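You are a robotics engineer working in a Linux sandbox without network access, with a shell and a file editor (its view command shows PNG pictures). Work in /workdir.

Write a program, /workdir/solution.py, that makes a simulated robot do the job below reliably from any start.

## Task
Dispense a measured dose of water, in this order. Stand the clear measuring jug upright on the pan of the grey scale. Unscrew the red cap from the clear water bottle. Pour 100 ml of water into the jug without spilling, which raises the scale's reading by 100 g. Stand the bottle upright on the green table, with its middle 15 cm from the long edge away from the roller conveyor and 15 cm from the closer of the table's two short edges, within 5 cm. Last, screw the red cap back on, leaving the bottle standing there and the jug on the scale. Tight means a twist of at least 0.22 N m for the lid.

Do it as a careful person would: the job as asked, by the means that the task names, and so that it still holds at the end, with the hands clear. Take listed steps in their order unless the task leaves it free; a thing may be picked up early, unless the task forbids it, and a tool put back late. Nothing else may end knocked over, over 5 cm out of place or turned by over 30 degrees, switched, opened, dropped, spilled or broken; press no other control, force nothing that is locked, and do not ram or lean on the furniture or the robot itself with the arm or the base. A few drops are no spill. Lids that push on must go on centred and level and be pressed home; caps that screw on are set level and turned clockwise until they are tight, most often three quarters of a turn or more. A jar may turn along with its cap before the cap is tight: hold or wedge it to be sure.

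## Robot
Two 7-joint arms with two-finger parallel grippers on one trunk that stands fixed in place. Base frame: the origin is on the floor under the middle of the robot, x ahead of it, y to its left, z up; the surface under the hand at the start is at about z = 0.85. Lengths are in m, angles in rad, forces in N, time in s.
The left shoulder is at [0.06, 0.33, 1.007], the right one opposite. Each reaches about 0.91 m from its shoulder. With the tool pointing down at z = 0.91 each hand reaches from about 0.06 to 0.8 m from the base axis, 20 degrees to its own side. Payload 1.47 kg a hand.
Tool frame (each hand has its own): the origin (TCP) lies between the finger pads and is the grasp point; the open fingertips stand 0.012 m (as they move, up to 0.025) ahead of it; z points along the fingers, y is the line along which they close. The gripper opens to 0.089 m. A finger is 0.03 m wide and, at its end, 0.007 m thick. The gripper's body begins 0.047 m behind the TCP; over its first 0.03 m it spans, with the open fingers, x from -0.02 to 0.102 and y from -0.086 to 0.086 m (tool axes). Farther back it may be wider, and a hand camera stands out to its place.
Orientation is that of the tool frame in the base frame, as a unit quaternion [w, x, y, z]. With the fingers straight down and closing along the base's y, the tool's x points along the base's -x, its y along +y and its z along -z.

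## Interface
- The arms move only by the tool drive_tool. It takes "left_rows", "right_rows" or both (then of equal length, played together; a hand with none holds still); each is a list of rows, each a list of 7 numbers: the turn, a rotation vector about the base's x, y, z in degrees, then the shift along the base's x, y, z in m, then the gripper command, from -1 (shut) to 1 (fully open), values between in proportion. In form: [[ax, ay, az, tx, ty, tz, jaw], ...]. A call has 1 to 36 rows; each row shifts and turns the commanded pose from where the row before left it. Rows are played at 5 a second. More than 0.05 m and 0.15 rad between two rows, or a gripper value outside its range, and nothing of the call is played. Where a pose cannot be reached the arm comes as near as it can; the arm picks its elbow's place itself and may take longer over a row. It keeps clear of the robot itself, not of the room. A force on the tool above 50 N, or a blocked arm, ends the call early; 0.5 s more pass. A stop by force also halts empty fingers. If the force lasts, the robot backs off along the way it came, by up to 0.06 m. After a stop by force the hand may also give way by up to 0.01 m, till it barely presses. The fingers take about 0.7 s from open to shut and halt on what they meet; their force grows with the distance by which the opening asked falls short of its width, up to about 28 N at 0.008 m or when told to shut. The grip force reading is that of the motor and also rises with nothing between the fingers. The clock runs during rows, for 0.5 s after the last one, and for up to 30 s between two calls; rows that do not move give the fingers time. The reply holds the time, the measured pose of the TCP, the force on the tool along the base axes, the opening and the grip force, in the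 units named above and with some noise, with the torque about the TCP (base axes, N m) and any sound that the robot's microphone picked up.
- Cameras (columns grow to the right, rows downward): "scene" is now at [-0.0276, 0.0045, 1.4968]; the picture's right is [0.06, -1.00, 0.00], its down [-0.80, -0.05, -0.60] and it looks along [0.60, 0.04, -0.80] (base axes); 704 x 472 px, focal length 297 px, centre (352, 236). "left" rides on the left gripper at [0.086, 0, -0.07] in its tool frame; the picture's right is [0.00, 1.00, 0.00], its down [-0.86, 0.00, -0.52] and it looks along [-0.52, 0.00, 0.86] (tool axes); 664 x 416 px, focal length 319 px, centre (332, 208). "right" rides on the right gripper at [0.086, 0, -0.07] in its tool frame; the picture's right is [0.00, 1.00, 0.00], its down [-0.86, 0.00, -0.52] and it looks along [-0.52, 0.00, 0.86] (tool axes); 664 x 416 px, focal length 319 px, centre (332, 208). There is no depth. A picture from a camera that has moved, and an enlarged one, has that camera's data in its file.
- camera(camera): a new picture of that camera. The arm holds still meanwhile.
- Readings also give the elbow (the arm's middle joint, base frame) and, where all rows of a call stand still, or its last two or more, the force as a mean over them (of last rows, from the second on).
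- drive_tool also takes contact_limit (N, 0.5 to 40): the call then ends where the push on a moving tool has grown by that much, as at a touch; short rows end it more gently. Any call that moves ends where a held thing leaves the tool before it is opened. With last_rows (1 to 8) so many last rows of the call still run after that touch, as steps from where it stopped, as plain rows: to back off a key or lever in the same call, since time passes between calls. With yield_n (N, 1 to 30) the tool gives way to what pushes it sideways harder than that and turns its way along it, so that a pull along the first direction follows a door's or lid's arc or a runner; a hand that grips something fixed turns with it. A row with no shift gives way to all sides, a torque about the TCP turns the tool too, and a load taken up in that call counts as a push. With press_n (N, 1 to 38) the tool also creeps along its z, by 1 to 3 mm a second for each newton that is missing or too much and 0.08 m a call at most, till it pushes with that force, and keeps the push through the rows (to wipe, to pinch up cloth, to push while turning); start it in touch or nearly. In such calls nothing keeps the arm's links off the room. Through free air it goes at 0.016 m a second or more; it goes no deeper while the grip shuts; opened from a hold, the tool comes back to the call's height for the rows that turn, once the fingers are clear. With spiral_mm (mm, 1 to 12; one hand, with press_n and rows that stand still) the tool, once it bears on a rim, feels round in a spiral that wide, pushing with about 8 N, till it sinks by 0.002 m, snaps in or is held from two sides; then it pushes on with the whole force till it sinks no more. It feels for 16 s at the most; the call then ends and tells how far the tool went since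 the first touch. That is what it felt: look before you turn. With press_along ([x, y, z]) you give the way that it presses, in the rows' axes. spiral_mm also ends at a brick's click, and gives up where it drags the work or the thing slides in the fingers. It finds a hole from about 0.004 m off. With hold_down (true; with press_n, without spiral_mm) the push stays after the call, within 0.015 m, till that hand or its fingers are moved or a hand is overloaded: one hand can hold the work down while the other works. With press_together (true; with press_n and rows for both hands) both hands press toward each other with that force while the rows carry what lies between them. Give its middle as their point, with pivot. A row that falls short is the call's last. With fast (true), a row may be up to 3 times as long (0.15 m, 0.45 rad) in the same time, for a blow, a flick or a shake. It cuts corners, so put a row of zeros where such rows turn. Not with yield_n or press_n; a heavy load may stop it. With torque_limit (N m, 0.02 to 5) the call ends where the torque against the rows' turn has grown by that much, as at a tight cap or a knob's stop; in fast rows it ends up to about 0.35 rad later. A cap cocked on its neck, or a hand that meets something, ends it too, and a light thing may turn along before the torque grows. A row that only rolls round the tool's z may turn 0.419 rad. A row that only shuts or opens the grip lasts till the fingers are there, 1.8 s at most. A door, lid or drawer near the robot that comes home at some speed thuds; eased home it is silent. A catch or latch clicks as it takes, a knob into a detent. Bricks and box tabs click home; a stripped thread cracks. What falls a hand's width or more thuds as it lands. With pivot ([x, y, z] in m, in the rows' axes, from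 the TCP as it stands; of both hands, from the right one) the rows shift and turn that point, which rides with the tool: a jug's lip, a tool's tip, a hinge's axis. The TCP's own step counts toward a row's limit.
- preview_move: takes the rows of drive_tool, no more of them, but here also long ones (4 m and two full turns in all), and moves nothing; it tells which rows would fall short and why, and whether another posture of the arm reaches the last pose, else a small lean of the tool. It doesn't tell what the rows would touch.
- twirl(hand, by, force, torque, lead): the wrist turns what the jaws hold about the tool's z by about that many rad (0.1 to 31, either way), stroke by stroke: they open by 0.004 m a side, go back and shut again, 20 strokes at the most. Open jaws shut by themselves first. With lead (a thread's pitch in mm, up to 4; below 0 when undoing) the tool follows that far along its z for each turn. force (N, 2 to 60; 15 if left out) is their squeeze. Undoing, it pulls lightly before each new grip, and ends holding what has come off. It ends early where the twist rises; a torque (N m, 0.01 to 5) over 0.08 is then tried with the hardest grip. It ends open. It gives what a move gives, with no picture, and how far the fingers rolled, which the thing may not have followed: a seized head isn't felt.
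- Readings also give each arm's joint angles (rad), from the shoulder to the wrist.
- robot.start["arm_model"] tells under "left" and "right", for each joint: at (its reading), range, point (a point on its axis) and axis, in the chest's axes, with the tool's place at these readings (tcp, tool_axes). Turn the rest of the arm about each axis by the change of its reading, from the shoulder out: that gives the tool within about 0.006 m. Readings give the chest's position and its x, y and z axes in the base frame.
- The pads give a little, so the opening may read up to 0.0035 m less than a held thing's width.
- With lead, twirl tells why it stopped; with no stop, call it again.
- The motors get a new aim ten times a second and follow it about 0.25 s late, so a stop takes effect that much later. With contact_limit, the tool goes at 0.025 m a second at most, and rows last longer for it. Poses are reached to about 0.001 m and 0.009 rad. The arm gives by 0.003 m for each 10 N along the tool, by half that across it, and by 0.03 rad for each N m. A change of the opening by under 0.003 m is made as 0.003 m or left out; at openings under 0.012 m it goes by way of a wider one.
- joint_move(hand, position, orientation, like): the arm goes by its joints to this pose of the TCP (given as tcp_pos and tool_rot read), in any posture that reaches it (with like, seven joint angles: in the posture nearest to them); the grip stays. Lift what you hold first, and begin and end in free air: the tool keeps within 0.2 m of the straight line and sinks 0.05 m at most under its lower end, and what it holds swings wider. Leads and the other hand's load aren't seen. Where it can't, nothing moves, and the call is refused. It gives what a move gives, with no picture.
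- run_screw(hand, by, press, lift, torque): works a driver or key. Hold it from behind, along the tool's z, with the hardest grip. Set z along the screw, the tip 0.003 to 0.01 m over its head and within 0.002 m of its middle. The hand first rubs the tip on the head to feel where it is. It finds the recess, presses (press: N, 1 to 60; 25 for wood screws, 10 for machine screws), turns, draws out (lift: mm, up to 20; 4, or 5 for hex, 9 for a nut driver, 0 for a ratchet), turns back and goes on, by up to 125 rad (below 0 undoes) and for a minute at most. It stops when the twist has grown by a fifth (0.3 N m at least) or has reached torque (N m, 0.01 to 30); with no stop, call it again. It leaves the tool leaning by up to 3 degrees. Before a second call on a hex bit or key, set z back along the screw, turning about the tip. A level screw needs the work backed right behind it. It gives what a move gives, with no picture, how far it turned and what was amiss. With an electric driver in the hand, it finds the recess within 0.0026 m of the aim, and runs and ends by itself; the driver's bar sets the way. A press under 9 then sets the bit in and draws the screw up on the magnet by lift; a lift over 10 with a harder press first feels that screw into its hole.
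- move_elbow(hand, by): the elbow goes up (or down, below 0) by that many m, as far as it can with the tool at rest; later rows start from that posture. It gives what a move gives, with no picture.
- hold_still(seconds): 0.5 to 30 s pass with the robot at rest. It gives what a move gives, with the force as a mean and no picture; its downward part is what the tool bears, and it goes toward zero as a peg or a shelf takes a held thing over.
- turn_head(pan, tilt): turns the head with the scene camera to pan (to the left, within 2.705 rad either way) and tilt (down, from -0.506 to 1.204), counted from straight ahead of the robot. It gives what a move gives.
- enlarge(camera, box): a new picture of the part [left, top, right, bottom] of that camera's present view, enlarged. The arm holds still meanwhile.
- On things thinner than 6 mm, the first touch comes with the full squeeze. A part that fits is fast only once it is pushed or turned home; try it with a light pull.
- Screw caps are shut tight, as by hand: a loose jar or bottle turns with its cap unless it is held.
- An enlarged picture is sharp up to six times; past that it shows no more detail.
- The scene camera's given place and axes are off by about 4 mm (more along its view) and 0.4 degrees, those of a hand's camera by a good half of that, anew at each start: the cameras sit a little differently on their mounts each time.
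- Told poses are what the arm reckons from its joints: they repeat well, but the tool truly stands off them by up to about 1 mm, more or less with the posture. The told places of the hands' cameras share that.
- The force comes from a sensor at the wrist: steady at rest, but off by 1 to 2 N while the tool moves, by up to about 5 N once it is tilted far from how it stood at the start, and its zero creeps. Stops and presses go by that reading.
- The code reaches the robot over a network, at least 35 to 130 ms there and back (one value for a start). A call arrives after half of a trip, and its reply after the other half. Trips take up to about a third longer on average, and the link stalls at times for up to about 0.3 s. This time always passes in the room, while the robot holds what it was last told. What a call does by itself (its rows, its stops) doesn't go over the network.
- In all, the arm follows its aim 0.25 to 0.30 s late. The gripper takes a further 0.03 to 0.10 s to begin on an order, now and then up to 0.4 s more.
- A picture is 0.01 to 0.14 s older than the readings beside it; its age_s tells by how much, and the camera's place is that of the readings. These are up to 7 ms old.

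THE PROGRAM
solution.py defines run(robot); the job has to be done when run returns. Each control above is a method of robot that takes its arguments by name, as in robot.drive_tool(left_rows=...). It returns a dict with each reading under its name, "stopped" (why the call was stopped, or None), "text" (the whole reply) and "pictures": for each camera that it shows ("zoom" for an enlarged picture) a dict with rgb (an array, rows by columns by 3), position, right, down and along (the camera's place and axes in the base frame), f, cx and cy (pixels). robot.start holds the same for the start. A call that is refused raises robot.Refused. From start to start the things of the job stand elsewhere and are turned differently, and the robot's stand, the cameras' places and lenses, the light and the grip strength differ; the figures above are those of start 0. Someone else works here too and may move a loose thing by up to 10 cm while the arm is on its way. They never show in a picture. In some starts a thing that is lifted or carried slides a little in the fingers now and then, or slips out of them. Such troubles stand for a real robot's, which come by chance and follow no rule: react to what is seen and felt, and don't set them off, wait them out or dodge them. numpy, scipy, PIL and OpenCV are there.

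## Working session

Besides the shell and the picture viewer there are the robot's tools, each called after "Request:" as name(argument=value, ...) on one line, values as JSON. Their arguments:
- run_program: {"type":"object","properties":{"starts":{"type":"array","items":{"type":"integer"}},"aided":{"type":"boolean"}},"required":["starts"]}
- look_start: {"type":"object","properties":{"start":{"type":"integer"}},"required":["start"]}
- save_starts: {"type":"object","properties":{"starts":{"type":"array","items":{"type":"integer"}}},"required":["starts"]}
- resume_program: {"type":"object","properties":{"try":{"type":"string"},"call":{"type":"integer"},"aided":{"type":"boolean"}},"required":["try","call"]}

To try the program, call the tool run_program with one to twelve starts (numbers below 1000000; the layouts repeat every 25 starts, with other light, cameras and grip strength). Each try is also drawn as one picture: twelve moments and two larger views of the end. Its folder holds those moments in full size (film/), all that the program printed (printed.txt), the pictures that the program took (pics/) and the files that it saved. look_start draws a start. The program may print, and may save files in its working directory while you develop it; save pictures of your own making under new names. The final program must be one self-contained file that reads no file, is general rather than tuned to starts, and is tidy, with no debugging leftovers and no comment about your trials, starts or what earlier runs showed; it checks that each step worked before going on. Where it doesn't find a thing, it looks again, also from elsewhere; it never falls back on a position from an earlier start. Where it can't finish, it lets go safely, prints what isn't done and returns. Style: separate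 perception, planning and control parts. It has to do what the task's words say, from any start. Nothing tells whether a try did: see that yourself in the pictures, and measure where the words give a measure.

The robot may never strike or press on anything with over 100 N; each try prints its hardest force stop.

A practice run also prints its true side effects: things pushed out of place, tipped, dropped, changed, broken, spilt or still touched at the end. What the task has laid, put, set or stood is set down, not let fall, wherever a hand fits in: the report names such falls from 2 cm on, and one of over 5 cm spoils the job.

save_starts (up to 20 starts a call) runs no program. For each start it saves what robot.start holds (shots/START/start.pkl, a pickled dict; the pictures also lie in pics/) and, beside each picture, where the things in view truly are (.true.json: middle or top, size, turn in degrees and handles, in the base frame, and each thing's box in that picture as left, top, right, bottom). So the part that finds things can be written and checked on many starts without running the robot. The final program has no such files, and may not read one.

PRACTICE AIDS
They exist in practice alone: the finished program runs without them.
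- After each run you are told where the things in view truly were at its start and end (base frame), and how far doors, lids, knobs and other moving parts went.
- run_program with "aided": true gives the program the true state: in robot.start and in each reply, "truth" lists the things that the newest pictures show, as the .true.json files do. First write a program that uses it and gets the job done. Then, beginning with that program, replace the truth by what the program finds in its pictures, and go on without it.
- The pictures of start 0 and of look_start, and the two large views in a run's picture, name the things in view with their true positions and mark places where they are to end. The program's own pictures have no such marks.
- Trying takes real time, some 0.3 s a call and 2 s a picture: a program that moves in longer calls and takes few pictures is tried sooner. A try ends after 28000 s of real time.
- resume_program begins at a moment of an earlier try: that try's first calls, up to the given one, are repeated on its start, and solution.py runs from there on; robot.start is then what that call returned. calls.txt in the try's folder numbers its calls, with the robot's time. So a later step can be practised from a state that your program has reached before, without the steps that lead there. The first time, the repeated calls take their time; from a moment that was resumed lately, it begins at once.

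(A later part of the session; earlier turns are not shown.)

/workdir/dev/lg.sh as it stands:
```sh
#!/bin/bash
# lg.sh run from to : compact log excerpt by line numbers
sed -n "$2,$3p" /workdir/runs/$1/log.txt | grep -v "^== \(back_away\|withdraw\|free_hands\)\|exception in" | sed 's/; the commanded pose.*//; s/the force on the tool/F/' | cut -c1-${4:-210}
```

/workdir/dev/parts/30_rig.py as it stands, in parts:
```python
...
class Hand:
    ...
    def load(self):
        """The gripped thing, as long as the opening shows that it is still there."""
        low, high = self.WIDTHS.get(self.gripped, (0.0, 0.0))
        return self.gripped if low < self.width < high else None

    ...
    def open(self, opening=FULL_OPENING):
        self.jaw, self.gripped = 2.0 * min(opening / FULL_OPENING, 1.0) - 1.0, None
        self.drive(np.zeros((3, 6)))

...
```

Request:
run_program(starts=[134,135,136,137,138,139,140,141,142,143,144,145], aided=true)

```text
start 134: the program ran to its end; ended at 576 s after 372 calls; force stops 0; side effects: none; picture: runs/032_start134/film.png
truly, at the start (base frame, m): measuring jug middle [0.414, 0.249, 0.922], turned -140.0 degrees; kitchen scale pan top [0.65, 0.002, 0.868], turned 180.0 degrees; deionised water bottle middle [0.452, 0.013, 0.971], turned 45.0 degrees; deburring table top [0.45, 0.13, 0.85], turned -180.0 degrees; lid middle [0.452, 0.013, 1.085], turned 45.0 degrees
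truly, at the end (base frame, m): measuring jug middle [0.653, -0.005, 0.94], turned -150.0 degrees; kitchen scale pan top [0.65, 0.002, 0.868], turned 180.0 degrees; deionised water bottle middle [0.447, -0.209, 0.971], turned 21.0 degrees; deburring table top [0.45, 0.13, 0.85], turned -180.0 degrees; lid middle [0.447, -0.209, 1.086], turned -61.0 degrees
truly, parts that move: kitchen scale tare button slides from 0 (shut) to 2 (open) mm: -0 at the start, -0 to -0 on the way, -0 at the end; deburrer switch turns from 0 (shut) to 60 (open) degrees: 0 at the start, 0 to 0 on the way, 0 at the end; abrasive disc turns from 0 (shut) to 360 (open) degrees: 0 at the start, 0 to 0 on the way, 0 at the end
Trying again: the bottle has slipped or met something.
Poured 99 g.
All steps are done.

start 135: the program ran to its end; ended at 491 s after 320 calls; force stops 0; side effects: none; picture: runs/032_start135/film.png
truly, at the start (base frame, m): measuring jug middle [0.523, 0.226, 0.922], turned 4.0 degrees; kitchen scale pan top [0.7, -0.048, 0.868], turned 180.0 degrees; deionised water bottle middle [0.494, -0.309, 0.971], turned -81.0 degrees; deburring table top [0.5, 0.08, 0.85], turned 180.0 degrees; lid middle [0.494, -0.309, 1.085], turned -81.0 degrees; kitchen scale tare button middle [0.645, 0.056, 0.869], slid to -0.0 (shut 0.0, open 0.002)
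truly, at the end (base frame, m): measuring jug middle [0.709, -0.049, 0.94], turned 14.0 degrees; kitchen scale pan top [0.7, -0.048, 0.868], turned 180.0 degrees; deionised water bottle middle [0.483, -0.256, 0.971], turned -77.0 degrees; deburring table top [0.5, 0.08, 0.85], turned 180.0 degrees; lid middle [0.483, -0.256, 1.086], turned 167.0 degrees
truly, parts that move: kitchen scale tare button slides from 0 (shut) to 2 (open) mm: -0 at the start, -0 to -0 on the way, -0 at the end; deburrer switch turns from 0 (shut) to 60 (open) degrees: 0 at the start, 0 to 0 on the way, 0 at the end; abrasive disc turns from 0 (shut) to 360 (open) degrees: 0 at the start, 0 to 0 on the way, 0 at the end
Poured 99 g.
All steps are done.

start 136: the program ran to its end; ended at 521 s after 317 calls; force stops 0; side effects: none; picture: runs/032_start136/film.png
truly, at the start (base frame, m): measuring jug middle [0.398, 0.229, 0.922], turned -55.0 degrees; kitchen scale pan top [0.65, 0.052, 0.868], turned 180.0 degrees; deionised water bottle middle [0.433, -0.089, 0.971], turned 61.0 degrees; deburring table top [0.45, 0.18, 0.85], turned -180.0 degrees; lid middle [0.433, -0.089, 1.085], turned 60.0 degrees; kitchen scale tare button middle [0.595, 0.156, 0.869], slid to -0.0 (shut 0.0, open 0.002); silver tube sample middle [0.491, 0.448, 0.87], turned -83.0 degrees
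truly, at the end (base frame, m): measuring jug middle [0.655, 0.04, 0.94], turned -49.0 degrees; kitchen scale pan top [0.65, 0.052, 0.868], turned 180.0 degrees; deionised water bottle middle [0.431, -0.154, 0.971], turned 53.0 degrees; deburring table top [0.45, 0.18, 0.85], turned -180.0 degrees; lid middle [0.431, -0.154, 1.086], turned -45.0 degrees
truly, parts that move: kitchen scale tare button slides from 0 (shut) to 2 (open) mm: -0 at the start, -0 to -0 on the way, -0 at the end; abrasive disc turns from 0 (shut) to 360 (open) degrees: 0 at the start, 0 to 0 on the way, 0 at the end; deburrer switch turns from 0 (shut) to 60 (open) degrees: 0 at the start, 0 to 0 on the way, 0 at the end
Trying again: the jug has been moved.
Poured 100 g.
All steps are done.

start 137: the program ran to its end; ended at 482 s after 313 calls; force stops 0; side effects: none; picture: runs/032_start137/film.png
truly, at the start (base frame, m): measuring jug middle [0.429, 0.183, 0.922], turned 103.0 degrees; kitchen scale pan top [0.65, 0.052, 0.868], turned 180.0 degrees; deionised water bottle middle [0.414, -0.15, 0.971], turned 124.0 degrees; deburring table top [0.45, 0.18, 0.85], turned 180.0 degrees; lid middle [0.414, -0.15, 1.085], turned 124.0 degrees; kitchen scale tare button middle [0.595, 0.156, 0.869], slid to -0.0 (shut 0.0, open 0.002)
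truly, at the end (base frame, m): measuring jug middle [0.644, 0.054, 0.94], turned 155.0 degrees; kitchen scale pan top [0.65, 0.052, 0.868], turned 180.0 degrees; deionised water bottle middle [0.444, -0.15, 0.971], turned 127.0 degrees; deburring table top [0.45, 0.18, 0.85], turned 180.0 degrees; lid middle [0.444, -0.15, 1.086], turned 23.0 degrees
truly, parts that move: kitchen scale tare button slides from 0 (shut) to 2 (open) mm: -0 at the start, -0 to -0 on the way, -0 at the end; abrasive disc turns from 0 (shut) to 360 (open) degrees: 0 at the start, 0 to 0 on the way, 0 at the end; deburrer switch turns from 0 (shut) to 60 (open) degrees: 0 at the start, 0 to 0 on the way, 0 at the end
Poured 99 g.
All steps are done.

start 138: the program ran to its end; ended at 467 s after 301 calls; force stops 0; side effects: none; picture: runs/032_start138/film.png
truly, at the start (base frame, m): measuring jug middle [0.455, 0.203, 0.922], turned -176.0 degrees; kitchen scale pan top [0.65, 0.052, 0.868], turned 180.0 degrees; deionised water bottle middle [0.395, -0.02, 0.971], turned -77.0 degrees; deburring table top [0.45, 0.18, 0.85], turned 180.0 degrees; lid middle [0.395, -0.02, 1.085], turned -77.0 degrees
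truly, at the end (base frame, m): measuring jug middle [0.634, 0.051, 0.94], turned 179.0 degrees; kitchen scale pan top [0.65, 0.052, 0.868], turned 180.0 degrees; deionised water bottle middle [0.436, -0.141, 0.971], turned -84.0 degrees; deburring table top [0.45, 0.18, 0.85], turned 180.0 degrees; lid middle [0.436, -0.141, 1.086], turned 178.0 degrees
truly, parts that move: kitchen scale tare button slides from 0 (shut) to 2 (open) mm: -0 at the start, -0 to -0 on the way, -0 at the end; abrasive disc turns from 0 (shut) to 360 (open) degrees: 0 at the start, 0 to 0 on the way, 0 at the end; deburrer switch turns from 0 (shut) to 60 (open) degrees: 0 at the start, 0 to 0 on the way, 0 at the end
Poured 100 g.
All steps are done.

start 139: the program ran to its end; ended at 501 s after 317 calls; force stops 0; side effects: none; picture: runs/032_start139/film.png
truly, at the start (base frame, m): measuring jug middle [0.496, 0.166, 0.922], turned 48.0 degrees; kitchen scale pan top [0.7, 0.052, 0.868], turned 180.0 degrees; deionised water bottle middle [0.454, -0.219, 0.971], turned -18.0 degrees; deburring table top [0.5, 0.18, 0.85], turned 180.0 degrees; lid middle [0.454, -0.219, 1.085], turned -18.0 degrees
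truly, at the end (base frame, m): measuring jug middle [0.71, 0.053, 0.94], turned 27.0 degrees; kitchen scale pan top [0.7, 0.052, 0.868], turned 180.0 degrees; deionised water bottle middle [0.482, -0.155, 0.971], turned -13.0 degrees; deburring table top [0.5, 0.18, 0.85], turned 180.0 degrees; lid middle [0.482, -0.155, 1.086], turned -129.0 degrees
truly, parts that move: kitchen scale tare button slides from 0 (shut) to 2 (open) mm: -0 at the start, -0 to -0 on the way, -0 at the end; abrasive disc turns from 0 (shut) to 360 (open) degrees: 0 at the start, 0 to 0 on the way, 0 at the end
Poured 100 g.
All steps are done.

start 140: the program ran to its end; ended at 508 s after 310 calls; force stops 0; side effects: none; picture: runs/032_start140/film.png
truly, at the start (base frame, m): measuring jug middle [0.492, 0.174, 0.922], turned 13.0 degrees; kitchen scale pan top [0.6, -0.048, 0.868], turned 180.0 degrees; deionised water bottle middle [0.344, -0.045, 0.971], turned 95.0 degrees; deburring table top [0.4, 0.08, 0.85], turned 180.0 degrees; lid middle [0.344, -0.045, 1.085], turned 95.0 degrees; kitchen scale tare button middle [0.545, 0.056, 0.869], slid to -0.0 (shut 0.0, open 0.002); silver tube sample middle [0.441, 0.348, 0.87], turned -83.0 degrees; kitchen scale middle [0.6, -0.03, 0.859], turned 180.0 degrees
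truly, at the end (base frame, m): measuring jug middle [0.618, -0.05, 0.94], turned 13.0 degrees; kitchen scale pan top [0.6, -0.048, 0.868], turned 180.0 degrees; deionised water bottle middle [0.388, -0.262, 0.971], turned 85.0 degrees; deburring table top [0.4, 0.08, 0.85], turned 180.0 degrees; lid middle [0.388, -0.262, 1.086], turned -23.0 degrees; silver tube sample middle [0.441, 0.348, 0.87], turned -83.0 degrees; silver tube sample middle [0.48, 0.443, 0.87], turned -92.0 degrees
truly, parts that move: kitchen scale tare button slides from 0 (shut) to 2 (open) mm: -0 at the start, -0 to -0 on the way, -0 at the end; abrasive disc turns from 0 (shut) to 360 (open) degrees: 0 at the start, 0 to 0 on the way, 0 at the end; deburrer switch turns from 0 (shut) to 60 (open) degrees: 0 at the start, 0 to 0 on the way, 0 at the end
Poured 99 g.
All steps are done.

start 141: the program ran to its end; ended at 503 s after 317 calls; force stops 0; side effects: none; picture: runs/032_start141/film.png
truly, at the start (base frame, m): measuring jug middle [0.368, 0.047, 0.922], turned -165.0 degrees; kitchen scale pan top [0.65, 0.002, 0.868], turned 180.0 degrees; deionised water bottle middle [0.426, -0.21, 0.971], turned 144.0 degrees; deburring table top [0.45, 0.13, 0.85], turned 180.0 degrees; lid middle [0.426, -0.21, 1.085], turned 144.0 degrees
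truly, at the end (base frame, m): measuring jug middle [0.629, -0.002, 0.94], turned 179.0 degrees; kitchen scale pan top [0.65, 0.002, 0.868], turned 180.0 degrees; deionised water bottle middle [0.438, -0.201, 0.971], turned 145.0 degrees; deburring table top [0.45, 0.13, 0.85], turned 180.0 degrees; lid middle [0.438, -0.201, 1.086], turned 33.0 degrees
truly, parts that move: kitchen scale tare button slides from 0 (shut) to 2 (open) mm: -0 at the start, -0 to -0 on the way, -0 at the end; abrasive disc turns from 0 (shut) to 360 (open) degrees: 0 at the start, 0 to 0 on the way, 0 at the end
Poured 99 g.
All steps are done.

start 142: the program ran to its end; ended at 492 s after 305 calls; force stops 0; side effects: none; picture: runs/032_start142/film.png
truly, at the start (base frame, m): measuring jug middle [0.35, 0.09, 0.922], turned -158.0 degrees; kitchen scale pan top [0.6, 0.052, 0.868], turned 180.0 degrees; deionised water bottle middle [0.391, -0.079, 0.971], turned -58.0 degrees; deburring table top [0.4, 0.18, 0.85], turned 180.0 degrees; lid middle [0.391, -0.079, 1.085], turned -58.0 degrees; kitchen scale tare button middle [0.545, 0.156, 0.869], slid to -0.0 (shut 0.0, open 0.002)
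truly, at the end (base frame, m): measuring jug middle [0.59, 0.056, 0.94], turned -168.0 degrees; kitchen scale pan top [0.6, 0.052, 0.868], turned 180.0 degrees; deionised water bottle middle [0.393, -0.148, 0.971], turned -70.0 degrees; deburring table top [0.4, 0.18, 0.85], turned 180.0 degrees; lid middle [0.393, -0.148, 1.086], turned -163.0 degrees; silver tube sample middle [0.441, 0.448, 0.87], turned -83.0 degrees
truly, parts that move: kitchen scale tare button slides from 0 (shut) to 2 (open) mm: -0 at the start, -0 to -0 on the way, -0 at the end; abrasive disc turns from 0 (shut) to 360 (open) degrees: 0 at the start, 0 to 0 on the way, 0 at the end; deburrer switch turns from 0 (shut) to 60 (open) degrees: 0 at the start, 0 to 0 on the way, 0 at the end
Poured 100 g.
All steps are done.

start 143: the simulator could not run this start; take another

start 144: the program ran to its end; ended at 497 s after 306 calls; force stops 0; side effects: none; picture: runs/032_start144/film.png
truly, at the start (base frame, m): measuring jug middle [0.424, 0.098, 0.922], turned -125.0 degrees; kitchen scale pan top [0.65, -0.048, 0.868], turned 180.0 degrees; deionised water bottle middle [0.484, -0.147, 0.971], turned 4.0 degrees; deburring table top [0.45, 0.08, 0.85], turned -180.0 degrees; lid middle [0.484, -0.147, 1.085], turned 4.0 degrees
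truly, at the end (base frame, m): measuring jug middle [0.65, -0.049, 0.94], turned -146.0 degrees; kitchen scale pan top [0.65, -0.048, 0.868], turned 180.0 degrees; deionised water bottle middle [0.445, -0.256, 0.971], turned -6.0 degrees; deburring table top [0.45, 0.08, 0.85], turned -180.0 degrees; lid middle [0.445, -0.256, 1.086], turned -111.0 degrees
truly, parts that move: kitchen scale tare button slides from 0 (shut) to 2 (open) mm: -0 at the start, -0 to -0 on the way, -0 at the end; abrasive disc turns from 0 (shut) to 360 (open) degrees: 0 at the start, 0 to 0 on the way, 0 at the end; deburrer switch turns from 0 (shut) to 60 (open) degrees: 0 at the start, 0 to 0 on the way, 0 at the end
Poured 99 g.
All steps are done.

start 145: the program ran to its end; ended at 493 s after 316 calls; force stops 0; side effects: none; picture: runs/032_start145/film.png
truly, at the start (base frame, m): measuring jug middle [0.427, 0.136, 0.922], turned 27.0 degrees; kitchen scale pan top [0.7, 0.002, 0.868], turned 180.0 degrees; deionised water bottle middle [0.427, -0.219, 0.971], turned -46.0 degrees; deburring table top [0.5, 0.13, 0.85], turned 180.0 degrees; lid middle [0.427, -0.219, 1.085], turned -46.0 degrees
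truly, at the end (base frame, m): measuring jug middle [0.709, 0.004, 0.94], turned 16.0 degrees; kitchen scale pan top [0.7, 0.002, 0.868], turned 180.0 degrees; deionised water bottle middle [0.488, -0.204, 0.971], turned -40.0 degrees; deburring table top [0.5, 0.13, 0.85], turned 180.0 degrees; lid middle [0.488, -0.204, 1.085], turned -158.0 degrees
truly, parts that move: kitchen scale tare button slides from 0 (shut) to 2 (open) mm: -0 at the start, -0 to -0 on the way, -0 at the end; abrasive disc turns from 0 (shut) to 360 (open) degrees: 0 at the start, 0 to 0 on the way, 0 at the end
Poured 100 g.
All steps are done.
```

```bash
cd /workdir; grep -n "exception" runs/032_start134/log.txt; n=$(grep -n "exception" runs/032_start134/log.txt | head -1 | cut -d: -f1); dev/lg.sh 032_start134 $((n-22)) $((n+25))
```

```text
215:== exception in carry_bottle Setback('the bottle has slipped or met something')
216:== exception in pour Setback('the bottle has slipped or met something')
    find_scale -> S(P([0.6478 0.0189 0.85  ] z[0. 0. 1.] yaw 89 tilt 0) q=0.79)
103 t=191.5 hold_still seconds=1.0 L F[-0.3, 0.0, -0.4] T[-0.06, -0.08, 0.07] R F[-0.6, -0.3, 0.4]
104 t=None enlarge camera=right box=[298, 112, 368, 183]
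    read_display -> 160
105 t=193.2 hold_still seconds=1.0 L F[-0.3, 0.0, -0.3] T[-0.06, -0.07, 0.06] R F[-0.5, -0.2, 0.5]
106 t=None enlarge camera=right box=[298, 112, 368, 183]
    read_display -> 160
== watch_scale -> 160
== confirm_jug
107 t=None enlarge camera=right box=[309, 61, 509, 261]
    find_upright_jug -> S(P([0.6627 0.002  0.868 ] z[0. 0. 1.] yaw -150 tilt 0) q=0.70)
== confirm_jug -> P([0.6627 0.002  0.868 ] z[0. 0. 1.] yaw -150 tilt 0)
== carry_bottle
108 t=195.2 drive_tool left_rows=4 | [0.45, 0.0128, 0.992] q[0.9, -0.1, 0.1, 2.6, -2.1, 1.1, -0.6] F[-0.4, -0.5, -5.0] T[0.01, -0.06, 0.09] w0.0745
      truth bottle [0.451, 0.013, 0.998] 45.0 0  INHAND [-0.0061  0.0003  0.0003]
109 t=196.8 hold_still seconds=1.0 L F[-0.3, -0.7, -5.0] T[0.02, -0.06, 0.09] R F[-0.5, -0.3, 0.5]
      truth bottle [0.451, 0.012, 0.998] 45.0 0  INHAND [-0.0061 -0.0002  0.0005]
    REST left bottle [-0.38 -0.66 -4.94]
110 t=197.8 hold_still seconds=0.5 L F[-0.4, -0.8, -5.0] T[0.01, -0.07, 0.11] R F[-0.5, -0.3, 0.5]
    REST left bottle [-0.38 -0.67 -4.95]
111 t=199.9 drive_tool left_rows=4 contact_limit=3.0 | [0.4564, -0.0168, 0.9933] q[0.9, -0.0, 0.2, 2.5, -2.1, 1.1, -0.6] F[-0.1, -2.2, 1.2] T[-0.06, -0.04, 0.07] w0.076 {'stopped': "stopped in row 4 (left hand)
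      truth bottle [0.457, -0.019, 0.972] 38.0 1  INHAND [ 0.0211 -0.0021  0.003 ]
== clear_up
112 t=202.3 joint_move hand=right | [0.2798, -0.4602, 1.2698] q[-0.0, -0.5, -0.3, 1.6, -0.1, 2.1, 1.3] F[0.3, -0.2, 0.1] T[0.02, 0.02, 0.0] w0.0345
      truth bottle [0.458, -0.017, 0.972] 39.0 1  INHAND [ 0.0206 -0.0008  0.0037]
      truth cap [0.28, -0.46, 1.251] 135.0 1  INHAND [-0.0001 -0.0002  0.0188]
113 t=203.4 hold_still seconds=0.5 L F[-0.8, -2.1, 3.2] T[-0.03, -0.05, 0.07] R F[0.3, -0.1, 0.2]
114 t=204.4 drive_tool left_rows=20 contact_limit=3.0 | [0.4566, -0.0162, 0.9924] q[0.9, -0.0, 0.2, 2.5, -2.1, 1.1, -0.6] F[-0.4, -1.6, -0.3] T[-0.08, -0.12, 0.02] w0.0732 {'stopped': "stopped in row 2 (left ha
115 t=205.7 drive_tool left_rows=3 | [0.4572, -0.0155, 0.9928] q[0.9, -0.0, 0.2, 2.5, -2.1, 1.1, -0.6] F[-0.3, -0.6, -0.2] T[0.01, -0.06, 0.09] w0.0887
      truth bottle [0.458, -0.017, 0.971] 39.0 0 
116 t=209.3 drive_tool left_rows=14 | [0.3579, -0.0034, 1.2755] q[1.0, -0.6, 0.2, 2.3, -1.4, 1.0, -1.5] F[-0.5, -0.3, -0.3] T[0.01, -0.07, 0.06] w0.0887
117 t=213.1 joint_move hand=left | [0.2798, 0.4607, 1.27] q[-0.0, -0.5, -0.3, 1.6, -0.1, 2.1, 1.2] F[-0.1, -0.1, -0.1] T[0.03, -0.01, 0.0] w0.0887
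118 t=214.1 hold_still seconds=0.5 L F[-0.2, -0.1, -0.3] T[0.02, -0.03, -0.01] R F[0.1, -0.3, 0.3]
119 t=None enlarge camera=scene box=[301, 167, 390, 257]
    find_scale -> S(P([0.6655 0.0216 0.85  ] z[0. 0. 1.] yaw 90 tilt 0) q=0.65)
120 t=None enlarge camera=scene box=[294, 134, 425, 264]
    find_bottle -> [ 0.4693 -0.0153  0.85  ]
121 t=None enlarge camera=scene box=[303, 138, 399, 234]
    find_upright_jug -> S(P([0.6822 0.0034 0.868 ] z[0. 0. 1.] yaw -150 tilt 0) q=0.55)
== pour
== place_jug
```

Request:
run_program(starts=[146,147,148,149,150,151,152,154,168,174], aided=true)

```text
start 146: the program ran to its end; ended at 504 s after 329 calls; force stops 0; side effects: none; picture: runs/033_start146/film.png
truly, at the start (base frame, m): measuring jug middle [0.407, 0.203, 0.922], turned -8.0 degrees; kitchen scale pan top [0.65, -0.048, 0.868], turned 180.0 degrees; deionised water bottle middle [0.464, -0.25, 0.971], turned -15.0 degrees; deburring table top [0.45, 0.08, 0.85], turned 180.0 degrees; lid middle [0.464, -0.25, 1.085], turned -15.0 degrees
truly, at the end (base frame, m): measuring jug middle [0.655, -0.058, 0.94], turned -16.0 degrees; kitchen scale pan top [0.65, -0.048, 0.868], turned 180.0 degrees; deionised water bottle middle [0.432, -0.253, 0.971], turned -18.0 degrees; deburring table top [0.45, 0.08, 0.85], turned 180.0 degrees; lid middle [0.432, -0.253, 1.086], turned -131.0 degrees
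truly, parts that move: kitchen scale tare button slides from 0 (shut) to 2 (open) mm: -0 at the start, -0 to -0 on the way, -0 at the end; deburrer switch turns from 0 (shut) to 60 (open) degrees: 0 at the start, 0 to 0 on the way, 0 at the end; abrasive disc turns from 0 (shut) to 360 (open) degrees: 0 at the start, 0 to 0 on the way, 0 at the end
Poured 100 g.
All steps are done.

start 147: the program ran to its end; ended at 515 s after 333 calls; force stops 0; side effects: none; picture: runs/033_start147/film.png
truly, at the start (base frame, m): measuring jug middle [0.573, 0.248, 0.922], turned 42.0 degrees; kitchen scale pan top [0.7, 0.002, 0.868], turned 180.0 degrees; deionised water bottle middle [0.531, -0.191, 0.971], turned 108.0 degrees; deburring table top [0.5, 0.13, 0.85], turned 180.0 degrees; lid middle [0.531, -0.191, 1.085], turned 108.0 degrees
truly, at the end (base frame, m): measuring jug middle [0.712, 0.01, 0.94], turned 31.0 degrees; kitchen scale pan top [0.7, 0.002, 0.868], turned 180.0 degrees; deionised water bottle middle [0.489, -0.201, 0.971], turned 114.0 degrees; deburring table top [0.5, 0.13, 0.85], turned 180.0 degrees; lid middle [0.489, -0.201, 1.086], turned -5.0 degrees
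truly, parts that move: kitchen scale tare button slides from 0 (shut) to 2 (open) mm: -0 at the start, -0 to -0 on the way, -0 at the end; deburrer switch turns from 0 (shut) to 60 (open) degrees: 0 at the start, 0 to 0 on the way, 0 at the end; abrasive disc turns from 0 (shut) to 360 (open) degrees: 0 at the start, 0 to 0 on the way, 0 at the end
Trying again: the jug has been moved.
Poured 99 g.
All steps are done.

start 148: the program ran to its end; ended at 494 s after 314 calls; force stops 0; side effects: none; picture: runs/033_start148/film.png
truly, at the start (base frame, m): measuring jug middle [0.39, 0.076, 0.922], turned 147.0 degrees; kitchen scale pan top [0.6, -0.048, 0.868], turned 180.0 degrees; deionised water bottle middle [0.458, -0.1, 0.971], turned -78.0 degrees; deburring table top [0.4, 0.08, 0.85], turned 180.0 degrees; lid middle [0.458, -0.1, 1.085], turned -78.0 degrees
truly, at the end (base frame, m): measuring jug middle [0.582, -0.042, 0.94], turned 148.0 degrees; kitchen scale pan top [0.6, -0.048, 0.868], turned 180.0 degrees; deionised water bottle middle [0.389, -0.248, 0.971], turned -89.0 degrees; deburring table top [0.4, 0.08, 0.85], turned 180.0 degrees; lid middle [0.389, -0.248, 1.086], turned 162.0 degrees; silver tube sample middle [0.441, 0.348, 0.87], turned -83.0 degrees; silver tube sample middle [0.48, 0.443, 0.87], turned -92.0 degrees
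truly, parts that move: kitchen scale tare button slides from 0 (shut) to 2 (open) mm: -0 at the start, -0 to -0 on the way, -0 at the end; abrasive disc turns from 0 (shut) to 360 (open) degrees: 0 at the start, 0 to 0 on the way, 0 at the end; deburrer switch turns from 0 (shut) to 60 (open) degrees: 0 at the start, 0 to 0 on the way, 0 at the end
Poured 100 g.
All steps are done.

start 149: the program ran to its end; ended at 552 s after 358 calls; force stops 0; side effects: none; picture: runs/033_start149/film.png
truly, at the start (base frame, m): measuring jug middle [0.428, 0.16, 0.922], turned 123.0 degrees; kitchen scale pan top [0.7, 0.002, 0.868], turned 180.0 degrees; deionised water bottle middle [0.585, -0.161, 0.971], turned 134.0 degrees; deburring table top [0.5, 0.13, 0.85], turned -180.0 degrees; lid middle [0.585, -0.161, 1.085], turned 134.0 degrees
truly, at the end (base frame, m): measuring jug middle [0.698, 0.003, 0.94], turned 158.0 degrees; kitchen scale pan top [0.7, 0.002, 0.868], turned -180.0 degrees; deionised water bottle middle [0.497, -0.203, 0.971], turned 123.0 degrees; deburring table top [0.5, 0.13, 0.85], turned -180.0 degrees; lid middle [0.497, -0.203, 1.086], turned 18.0 degrees
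truly, parts that move: kitchen scale tare button slides from 0 (shut) to 2 (open) mm: -0 at the start, -0 to -0 on the way, -0 at the end; abrasive disc turns from 0 (shut) to 360 (open) degrees: 0 at the start, 0 to 0 on the way, 0 at the end; deburrer switch turns from 0 (shut) to 60 (open) degrees: 0 at the start, 0 to 0 on the way, 0 at the end
Poured 99 g.
All steps are done.

start 150: the program ran to its end; ended at 509 s after 310 calls; force stops 0; side effects: none; picture: runs/033_start150/film.png
truly, at the start (base frame, m): measuring jug middle [0.284, 0.101, 0.922], turned 89.0 degrees; kitchen scale pan top [0.6, -0.048, 0.868], turned 180.0 degrees; deionised water bottle middle [0.43, -0.115, 0.971], turned 109.0 degrees; deburring table top [0.4, 0.08, 0.85], turned 180.0 degrees; lid middle [0.43, -0.115, 1.085], turned 109.0 degrees
truly, at the end (base frame, m): measuring jug middle [0.604, -0.035, 0.94], turned 35.0 degrees; kitchen scale pan top [0.6, -0.048, 0.868], turned 180.0 degrees; deionised water bottle middle [0.388, -0.245, 0.971], turned 105.0 degrees; deburring table top [0.4, 0.08, 0.85], turned 180.0 degrees; lid middle [0.388, -0.245, 1.086], turned -15.0 degrees; silver tube sample middle [0.441, 0.348, 0.87], turned -83.0 degrees; silver tube sample middle [0.48, 0.443, 0.87], turned -92.0 degrees
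truly, parts that move: kitchen scale tare button slides from 0 (shut) to 2 (open) mm: -0 at the start, -0 to -0 on the way, -0 at the end; abrasive disc turns from 0 (shut) to 360 (open) degrees: 0 at the start, 0 to 0 on the way, 0 at the end; deburrer switch turns from 0 (shut) to 60 (open) degrees: 0 at the start, 0 to 0 on the way, 0 at the end
Poured 99 g.
All steps are done.

start 151: the program ran to its end; ended at 498 s after 296 calls; force stops 0; side effects: none; picture: runs/033_start151/film.png
truly, at the start (base frame, m): measuring jug middle [0.405, 0.214, 0.922], turned -88.0 degrees; kitchen scale pan top [0.65, 0.052, 0.868], turned 180.0 degrees; deionised water bottle middle [0.386, -0.193, 0.971], turned 4.0 degrees; deburring table top [0.45, 0.18, 0.85], turned 180.0 degrees; lid middle [0.386, -0.193, 1.085], turned 4.0 degrees; kitchen scale tare button middle [0.595, 0.156, 0.869], slid to -0.0 (shut 0.0, open 0.002)
truly, at the end (base frame, m): measuring jug middle [0.665, 0.047, 0.94], turned -31.0 degrees; kitchen scale pan top [0.65, 0.052, 0.868], turned 180.0 degrees; deionised water bottle middle [0.434, -0.143, 0.971], turned 13.0 degrees; deburring table top [0.45, 0.18, 0.85], turned 180.0 degrees; lid middle [0.434, -0.143, 1.086], turned -104.0 degrees
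truly, parts that move: kitchen scale tare button slides from 0 (shut) to 2 (open) mm: -0 at the start, -0 to -0 on the way, -0 at the end; abrasive disc turns from 0 (shut) to 360 (open) degrees: 0 at the start, 0 to 0 on the way, 0 at the end; deburrer switch turns from 0 (shut) to 60 (open) degrees: 0 at the start, 0 to 0 on the way, 0 at the end
Poured 99 g.
All steps are done.

start 152: the program ran to its end; ended at 509 s after 334 calls; force stops 0; side effects: none; picture: runs/033_start152/film.png
truly, at the start (base frame, m): measuring jug middle [0.405, 0.158, 0.922], turned 120.0 degrees; kitchen scale pan top [0.65, -0.048, 0.868], turned 180.0 degrees; deionised water bottle middle [0.457, -0.281, 0.971], turned 160.0 degrees; deburring table top [0.45, 0.08, 0.85], turned -180.0 degrees; lid middle [0.457, -0.281, 1.085], turned 160.0 degrees
truly, at the end (base frame, m): measuring jug middle [0.63, -0.038, 0.94], turned 149.0 degrees; kitchen scale pan top [0.65, -0.048, 0.868], turned -180.0 degrees; deionised water bottle middle [0.436, -0.249, 0.971], turned 160.0 degrees; deburring table top [0.45, 0.08, 0.85], turned -180.0 degrees; lid middle [0.436, -0.249, 1.086], turned 47.0 degrees
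truly, parts that move: kitchen scale tare button slides from 0 (shut) to 2 (open) mm: -0 at the start, -0 to -0 on the way, -0 at the end; abrasive disc turns from 0 (shut) to 360 (open) degrees: 0 at the start, 0 to 0 on the way, 0 at the end; deburrer switch turns from 0 (shut) to 60 (open) degrees: 0 at the start, 0 to 0 on the way, 0 at the end
Poured 101 g.
All steps are done.

start 154: the program ran to its end; ended at 491 s after 319 calls; force stops 0; side effects: none; picture: runs/033_start154/film.png
truly, at the start (base frame, m): measuring jug middle [0.423, 0.158, 0.922], turned -60.0 degrees; kitchen scale pan top [0.7, 0.002, 0.868], turned 180.0 degrees; deionised water bottle middle [0.491, -0.1, 0.971], turned 99.0 degrees; deburring table top [0.5, 0.13, 0.85], turned -180.0 degrees; lid middle [0.491, -0.1, 1.085], turned 99.0 degrees
truly, at the end (base frame, m): measuring jug middle [0.72, -0.004, 0.94], turned -27.0 degrees; kitchen scale pan top [0.7, 0.002, 0.868], turned -180.0 degrees; deionised water bottle middle [0.495, -0.196, 0.971], turned 84.0 degrees; deburring table top [0.5, 0.13, 0.85], turned -180.0 degrees; lid middle [0.495, -0.196, 1.086], turned -7.0 degrees
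truly, parts that move: kitchen scale tare button slides from 0 (shut) to 2 (open) mm: -0 at the start, -0 to -0 on the way, -0 at the end; abrasive disc turns from 0 (shut) to 360 (open) degrees: 0 at the start, 0 to 0 on the way, 0 at the end; deburrer switch turns from 0 (shut) to 60 (open) degrees: 0 at the start, 0 to 0 on the way, 0 at the end
Poured 99 g.
All steps are done.

start 168: the simulator could not run this start; take another

start 174: the program ran to its end; ended at 628 s after 406 calls; force stops 0; side effects: none; picture: runs/033_start174/film.png
truly, at the start (base frame, m): measuring jug middle [0.428, 0.16, 0.922], turned 123.0 degrees; kitchen scale pan top [0.7, 0.002, 0.868], turned 180.0 degrees; deionised water bottle middle [0.585, -0.161, 0.971], turned 134.0 degrees; deburring table top [0.5, 0.13, 0.85], turned 180.0 degrees; lid middle [0.585, -0.161, 1.085], turned 134.0 degrees
truly, at the end (base frame, m): measuring jug middle [0.684, 0.008, 0.94], turned 151.0 degrees; kitchen scale pan top [0.7, 0.002, 0.868], turned 180.0 degrees; deionised water bottle middle [0.492, -0.204, 0.971], turned 120.0 degrees; deburring table top [0.5, 0.13, 0.85], turned 180.0 degrees; lid middle [0.492, -0.204, 1.086], turned 18.0 degrees
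truly, parts that move: kitchen scale tare button slides from 0 (shut) to 2 (open) mm: -0 at the start, -0 to -0 on the way, -0 at the end; abrasive disc turns from 0 (shut) to 360 (open) degrees: 0 at the start, 0 to 0 on the way, 0 at the end; deburrer switch turns from 0 (shut) to 60 (open) degrees: 0 at the start, 0 to 0 on the way, 0 at the end
Trying again: the bottle has slipped or met something.
Poured 99 g.
All steps are done.
```

```bash
cd /workdir; ls runs | grep -E "start(18|118|43)$"; ls shots | head -60 | tr '\n' ' '; echo; cat shots/3/pics/000_scene.true.json | head -80; cat dev/layouts.py
```

```text
011_start18
016_start18
018_start18
024_start118
0 1 10 1003 103 11 12 13 14 15 16 17 18 19 2 20 21 22 23 24 25 26 27 28 29 3 30 31 32 33 34 35 36 37 38 39 4 5 50028 53 6 7 78 8 9 
{"time_s": 0.0, "things": [{"name": "measuring jug", "centre": [0.497, 0.176, 0.898], "size": [0.173, 0.12, 0.145], "yaw": 137.0, "tilt": 86, "foot_top_z": [0.801, 0.996], "handles": [[0.439, 0.22, 0.863]], "box": [315, 136, 401, 220]}, {"name": "kitchen scale pan", "top": [0.65, 0.002, 0.868], "size": [0.146, 0.14], "yaw": 180.0}, {"name": "deionised water bottle", "centre": [0.441, -0.013, 0.971], "size": [0.076, 0.076, 0.243], "yaw": -136.0, "tilt": 0, "foot_top_z": [0.85, 1.093], "box": [411, 153, 466, 244]}, {"name": "deburring table", "top": [0.45, 0.13, 0.85], "size": [0.26, 0.84], "yaw": 180.0}, {"name": "lid", "centre": [0.441, -0.013, 1.085], "size": [0.035, 0.035, 0.022], "yaw": -136.0, "tilt": 0, "foot_top_z": [1.074, 1.096], "box": [442, 137, 466, 161]}]}import pickle
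def layout(s):
    T={}
    for f in glob.glob(f'/workdir/shots/{s}/pics/*.true.json')+glob.glob(f'/workdir/shots/{s}/*.true.json'):
        t=json.load(open(f)); t=t.get('things',t) if isinstance(t,dict) else t
        for x in t: T[x['name']]=x
    pan=np.array(T['kitchen scale pan']['top']); j=T['measuring jug']; y=np.radians(j['yaw'])
    sc=Scene(standing(pan-[0.36,0.352,0],TABLE_Z),standing(pan+[0,0.018,0],TABLE_Z,np.pi/2))
    sc.bottle=standing(T['deionised water bottle']['centre'],TABLE_Z)
    if j['tilt']<5: sc.jug=standing(np.array(j['centre'])-0.0155*heading_vector(y),TABLE_Z,y)
    else:
        d='/workdir/runs/011_start3/pics/'; sc.jug=find_lying_jug([View(pic(d+'008_zoom.png'))],square_around(j['centre'],0.05)).pose
    return sc
_d=pickle.load(open('/workdir/shots/0/start.pkl','rb'))
ARMS={h:ArmModel(_d['arm_model'][h],Pose(np.array(_d['chest position']),np.eye(3))) for h in ('left','right')}
```

```bash
cd /workdir; cat dev/hooks.py
```

```text
# ---- dev scenarios
_SC = {}
def _loosen(hand, extra=0.006, rows=1):
    jaw = hand.jaw
    hand.jaw = 2.0 * (hand.width + extra) / FULL_OPENING - 1.0
    hand.drive(np.zeros((rows, 6))); hand.jaw = jaw; hand.drive(np.zeros((2, 6)))
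    print("HOOK loosened", hand.side, file=_LOG); print("HOOK", _SC)
def _once(name):
    if _SC.get("name") == name and not _SC.get("done"):
        _SC["done"] = True; return True
_shc = Job.sight_held_cap
def _shc2(self, h):
    r = _shc(self, h)
    return CAP_GRIP.shifted(-0.024 * UP) if _once("deep") else r
Job.sight_held_cap = _shc2
_ws = Job.watch_scale
def _ws2(self):
    r = _ws(self)
    if _once("capdrop"): _loosen(self.right)
    return r
Job.watch_scale = _ws2
_mv = Hand.move
def _mv2(self, w, step=0.03, **k):
    if self.load == "cap" and step == 0.006 and _once("capneck"):
        _mv(self, [self.pose.shifted(0.008 * UP)], step=step); _loosen(self); self.check_load()
    if self.load == "cap" and step == 0.006 and _once("caplift"):
        _mv(self, [self.pose.shifted(0.07 * UP)], step=step); _loosen(self); self.check_load()
    if self.load == "jug" and k.get("touch") and step == 0.012:
        d = _JOB[0].scene.distance_to_scale(self.pose.p + self.pose.R @ _JOB[1])
        if (d < 0.025 and _once("jugedge")) or (d < 0.12 and _once("jugtable")): _loosen(self, 0.003)
    return _mv(self, w, step=step, **k)
Hand.move = _mv2
_JOB = [None, None]
_cj = Job.carry_jug
def _cj2(self, hand):
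    _JOB[:] = self, hand.pose.inverse().apply(self.scene.jug.p); return _cj(self, hand)
Job.carry_jug = _cj2
_pd = Job.pour_a_dash
def _pd2(self, d):
    if _once("tiltslip"):
        self.tip_through([0.3], 0.06); _loosen(self.left, 0.004)
    if _once("stop"): raise JobError("test")
    return _pd(self, d)
Job.pour_a_dash = _pd2
_run = run
def run(robot):
    b = [x for x in robot.start["truth"] if x["name"] == "deionised water bottle"][0]["centre"]
    for (x, y), name in _MAP.items():
        if abs(b[0] - x) + abs(b[1] - y) < 0.004: _SC["name"] = name
    _run(robot)
_mv3 = Hand.move
def _mv4(self, w, step=0.03, **k):
    if self.load == "bottle" and k.get("touch") and step == 0.012 and _JOB2 and flat_distance(self.pose.p, _JOB2[0].scene.pan) < 0.195 and _once("lateslip"):
        _loosen(self, 0.004)
    return _mv3(self, w, step=step, **k)
Hand.move = _mv4
_JOB2 = []
_sv = Job.survey
def _sv2(self):
    _JOB2[:] = [self]; return _sv(self)
Job.survey = _sv2
```

```bash
cd /workdir; cat dev/ld.py; cat dev/t31.py; ls runs/024_start118 | head; tail -3 runs/024_start118/printed.txt; python - <<'E'
import json,glob
import numpy as np
for s in range(25):
    T={}
    for f in glob.glob(f'/workdir/shots/{s}/pics/*.true.json'):
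        t=json.load(open(f)); t=t.get('things',t)
        for x in t: T[x['name']]=x
    pan=np.array(T['kitchen scale pan']['top']); c=pan-[0.36,0.352,0]
    j=T['measuring jug']; b=T['deionised water bottle']
    print(s,pan[:2],'jug rel',(np.array(j['centre'])-c)[:2].round(3),j['yaw'],j['tilt'],'bottle rel',(np.array(b['centre'])-c)[:2].round(3),b['tilt'])
E
```

```text
import glob, json, cv2, numpy as np, time, sys, os
np.set_printoptions(precision=4,suppress=True,linewidth=170)
for f in sorted(glob.glob('/workdir/dev/parts/*.py')): exec(compile(open(f).read(),f,'exec'),globals())
def pic(path):
    d=json.load(open(path[:-4]+'.json')); d['rgb']=cv2.imread(path)[:,:,::-1].copy(); return d
def save(im,name='t'): cv2.imwrite(f'/workdir/pics/{name}.png',np.ascontiguousarray(np.clip(im,0,255).astype(np.uint8)[:,:,::-1]))
def draw(view,outline,pose,im=None,col=(255,255,0),k=1):
    im=np.clip(view.rgb,0,255).astype(np.uint8).copy() if im is None else im
    if k!=1: im=cv2.resize(im,None,fx=k,fy=k,interpolation=cv2.INTER_CUBIC)
    P,T=outline.seen_from(pose.inverse().apply(view.position)[None])
    for u,v in (view.project(pose.apply(P[0]))+0.5)*k-0.5: cv2.circle(im,(int(round(u)),int(round(v))),1,col,-1)
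    return im
def tile(ims,cols):
    H=max(i.shape[0] for i in ims);W=max(i.shape[1] for i in ims)
    M=np.zeros((H*((len(ims)+cols-1)//cols),W*cols,3),np.uint8)
    for k,i in enumerate(ims): M[(k//cols)*H:(k//cols)*H+i.shape[0],(k%cols)*W:(k%cols)*W+i.shape[1]]=np.clip(i,0,255)
    return M
exec(open('/workdir/dev/ld.py').read()); exec(open('/workdir/dev/layouts.py').read())
rng=np.random.default_rng(0)
L,R=ARMS['left'],ARMS['right']
for k in range(25):
    sc=layout(k); b0=sc.bottle.p.copy()
    print(k,'d_goal %.2f'%flat_distance(b0,sc.goal),end=' | ')
    sc.jug=standing(sc.pan,sc.pan[2],rng.choice([0,np.pi]))
    for trial in range(4):
        while True:
            b=b0+(0 if trial==0 else 0.1)*heading_vector(rng.uniform(-1,1.5))
            if trial==3: b=pouring_pose(sc.jug,L.heading_to(sc.jug.p)+np.radians(14),0).p
            if sc.distance_to_scale(b)>0.04 or trial in (0,3): break
            b0=b0-[0.002,0,0]
        sc.bottle=standing(b,TABLE_Z)
        t=time.time()
        r=plan_bottle_grasp(L,sc)
        if r is None: print('NOGRASP',b[:2].round(2),end='; '); continue
        sc.bottle=r.waypoints[-1]@BOTTLE_GRIP.inverse()
        if reaches_over(R,b): print('ok',end='; '); continue
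        w=watching_place(R,b)
        m=plan_bottle_move(L,r.last_joints,sc,BOTTLE_GRIP,sc.bottle,uncapping_places(R,sc))
        print(b[:2].round(2),'short %.2f'%flat_distance(w,b), 'NOMOVE' if m is None else m.waypoints[-1].p[:2].round(2),'%.0fs'%(time.time()-t),end='; ')
    print()
calls.txt
film
film.png
log.txt
pics
printed.txt
solution.py
Poured 99 g.
All steps are done.
0 [ 0.6   -0.048] jug rel [0.044 0.501] 89.0 0 bottle rel [0.19  0.285] 0
1 [0.65  0.052] jug rel [0.115 0.514] -88.0 0 bottle rel [0.096 0.107] 0
2 [ 0.65  -0.048] jug rel [0.115 0.558] 120.0 0 bottle rel [0.167 0.119] 0
3 [0.65  0.002] jug rel [0.207 0.526] 137.0 86 bottle rel [0.151 0.337] 0
4 [0.7   0.002] jug rel [0.083 0.508] -60.0 0 bottle rel [0.151 0.25 ] 0
5 [0.65  0.002] jug rel [0.09  0.524] 24.0 0 bottle rel [0.168 0.144] 0
6 [0.65  0.052] jug rel [0.161 0.464] -12.0 0 bottle rel [0.19  0.212] 0
7 [0.65  0.002] jug rel [0.292 0.595] -95.0 0 bottle rel [0.184 0.264] 0
8 [0.6   0.002] jug rel [0.145 0.425] 89.0 0 bottle rel [0.209 0.123] 0
9 [0.65  0.002] jug rel [0.124 0.599] -140.0 0 bottle rel [0.162 0.363] 0
10 [ 0.7   -0.048] jug rel [0.183 0.626] 4.0 0 bottle rel [0.154 0.091] 0
11 [0.65  0.052] jug rel [0.108 0.529] -55.0 0 bottle rel [0.143 0.211] 0
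12 [0.65  0.052] jug rel [0.139 0.483] 103.0 0 bottle rel [0.124 0.15 ] 0
13 [0.65  0.052] jug rel [0.165 0.503] -176.0 0 bottle rel [0.105 0.28 ] 0
14 [0.7   0.052] jug rel [0.156 0.466] 48.0 0 bottle rel [0.114 0.081] 0
15 [ 0.6   -0.048] jug rel [0.252 0.574] 13.0 0 bottle rel [0.104 0.355] 0
16 [0.65  0.002] jug rel [0.078 0.397] -165.0 0 bottle rel [0.136 0.14 ] 0
17 [0.6   0.052] jug rel [0.11 0.39] -158.0 0 bottle rel [0.151 0.221] 0
18 [0.65  0.002] jug rel [0.094 0.599] -168.0 0 bottle rel [0.142 0.222] 0
19 [ 0.65  -0.048] jug rel [0.134 0.498] -125.0 0 bottle rel [0.194 0.253] 0
20 [0.7   0.002] jug rel [0.087 0.486] 27.0 0 bottle rel [0.087 0.131] 0
21 [ 0.65  -0.048] jug rel [0.117 0.603] -8.0 0 bottle rel [0.174 0.15 ] 0
22 [0.7   0.002] jug rel [0.233 0.598] 42.0 0 bottle rel [0.191 0.159] 0
23 [ 0.6   -0.048] jug rel [0.15  0.476] 147.0 0 bottle rel [0.218 0.3  ] 0
24 [0.7   0.002] jug rel [0.088 0.51 ] 123.0 0 bottle rel [0.245 0.189] 0
```

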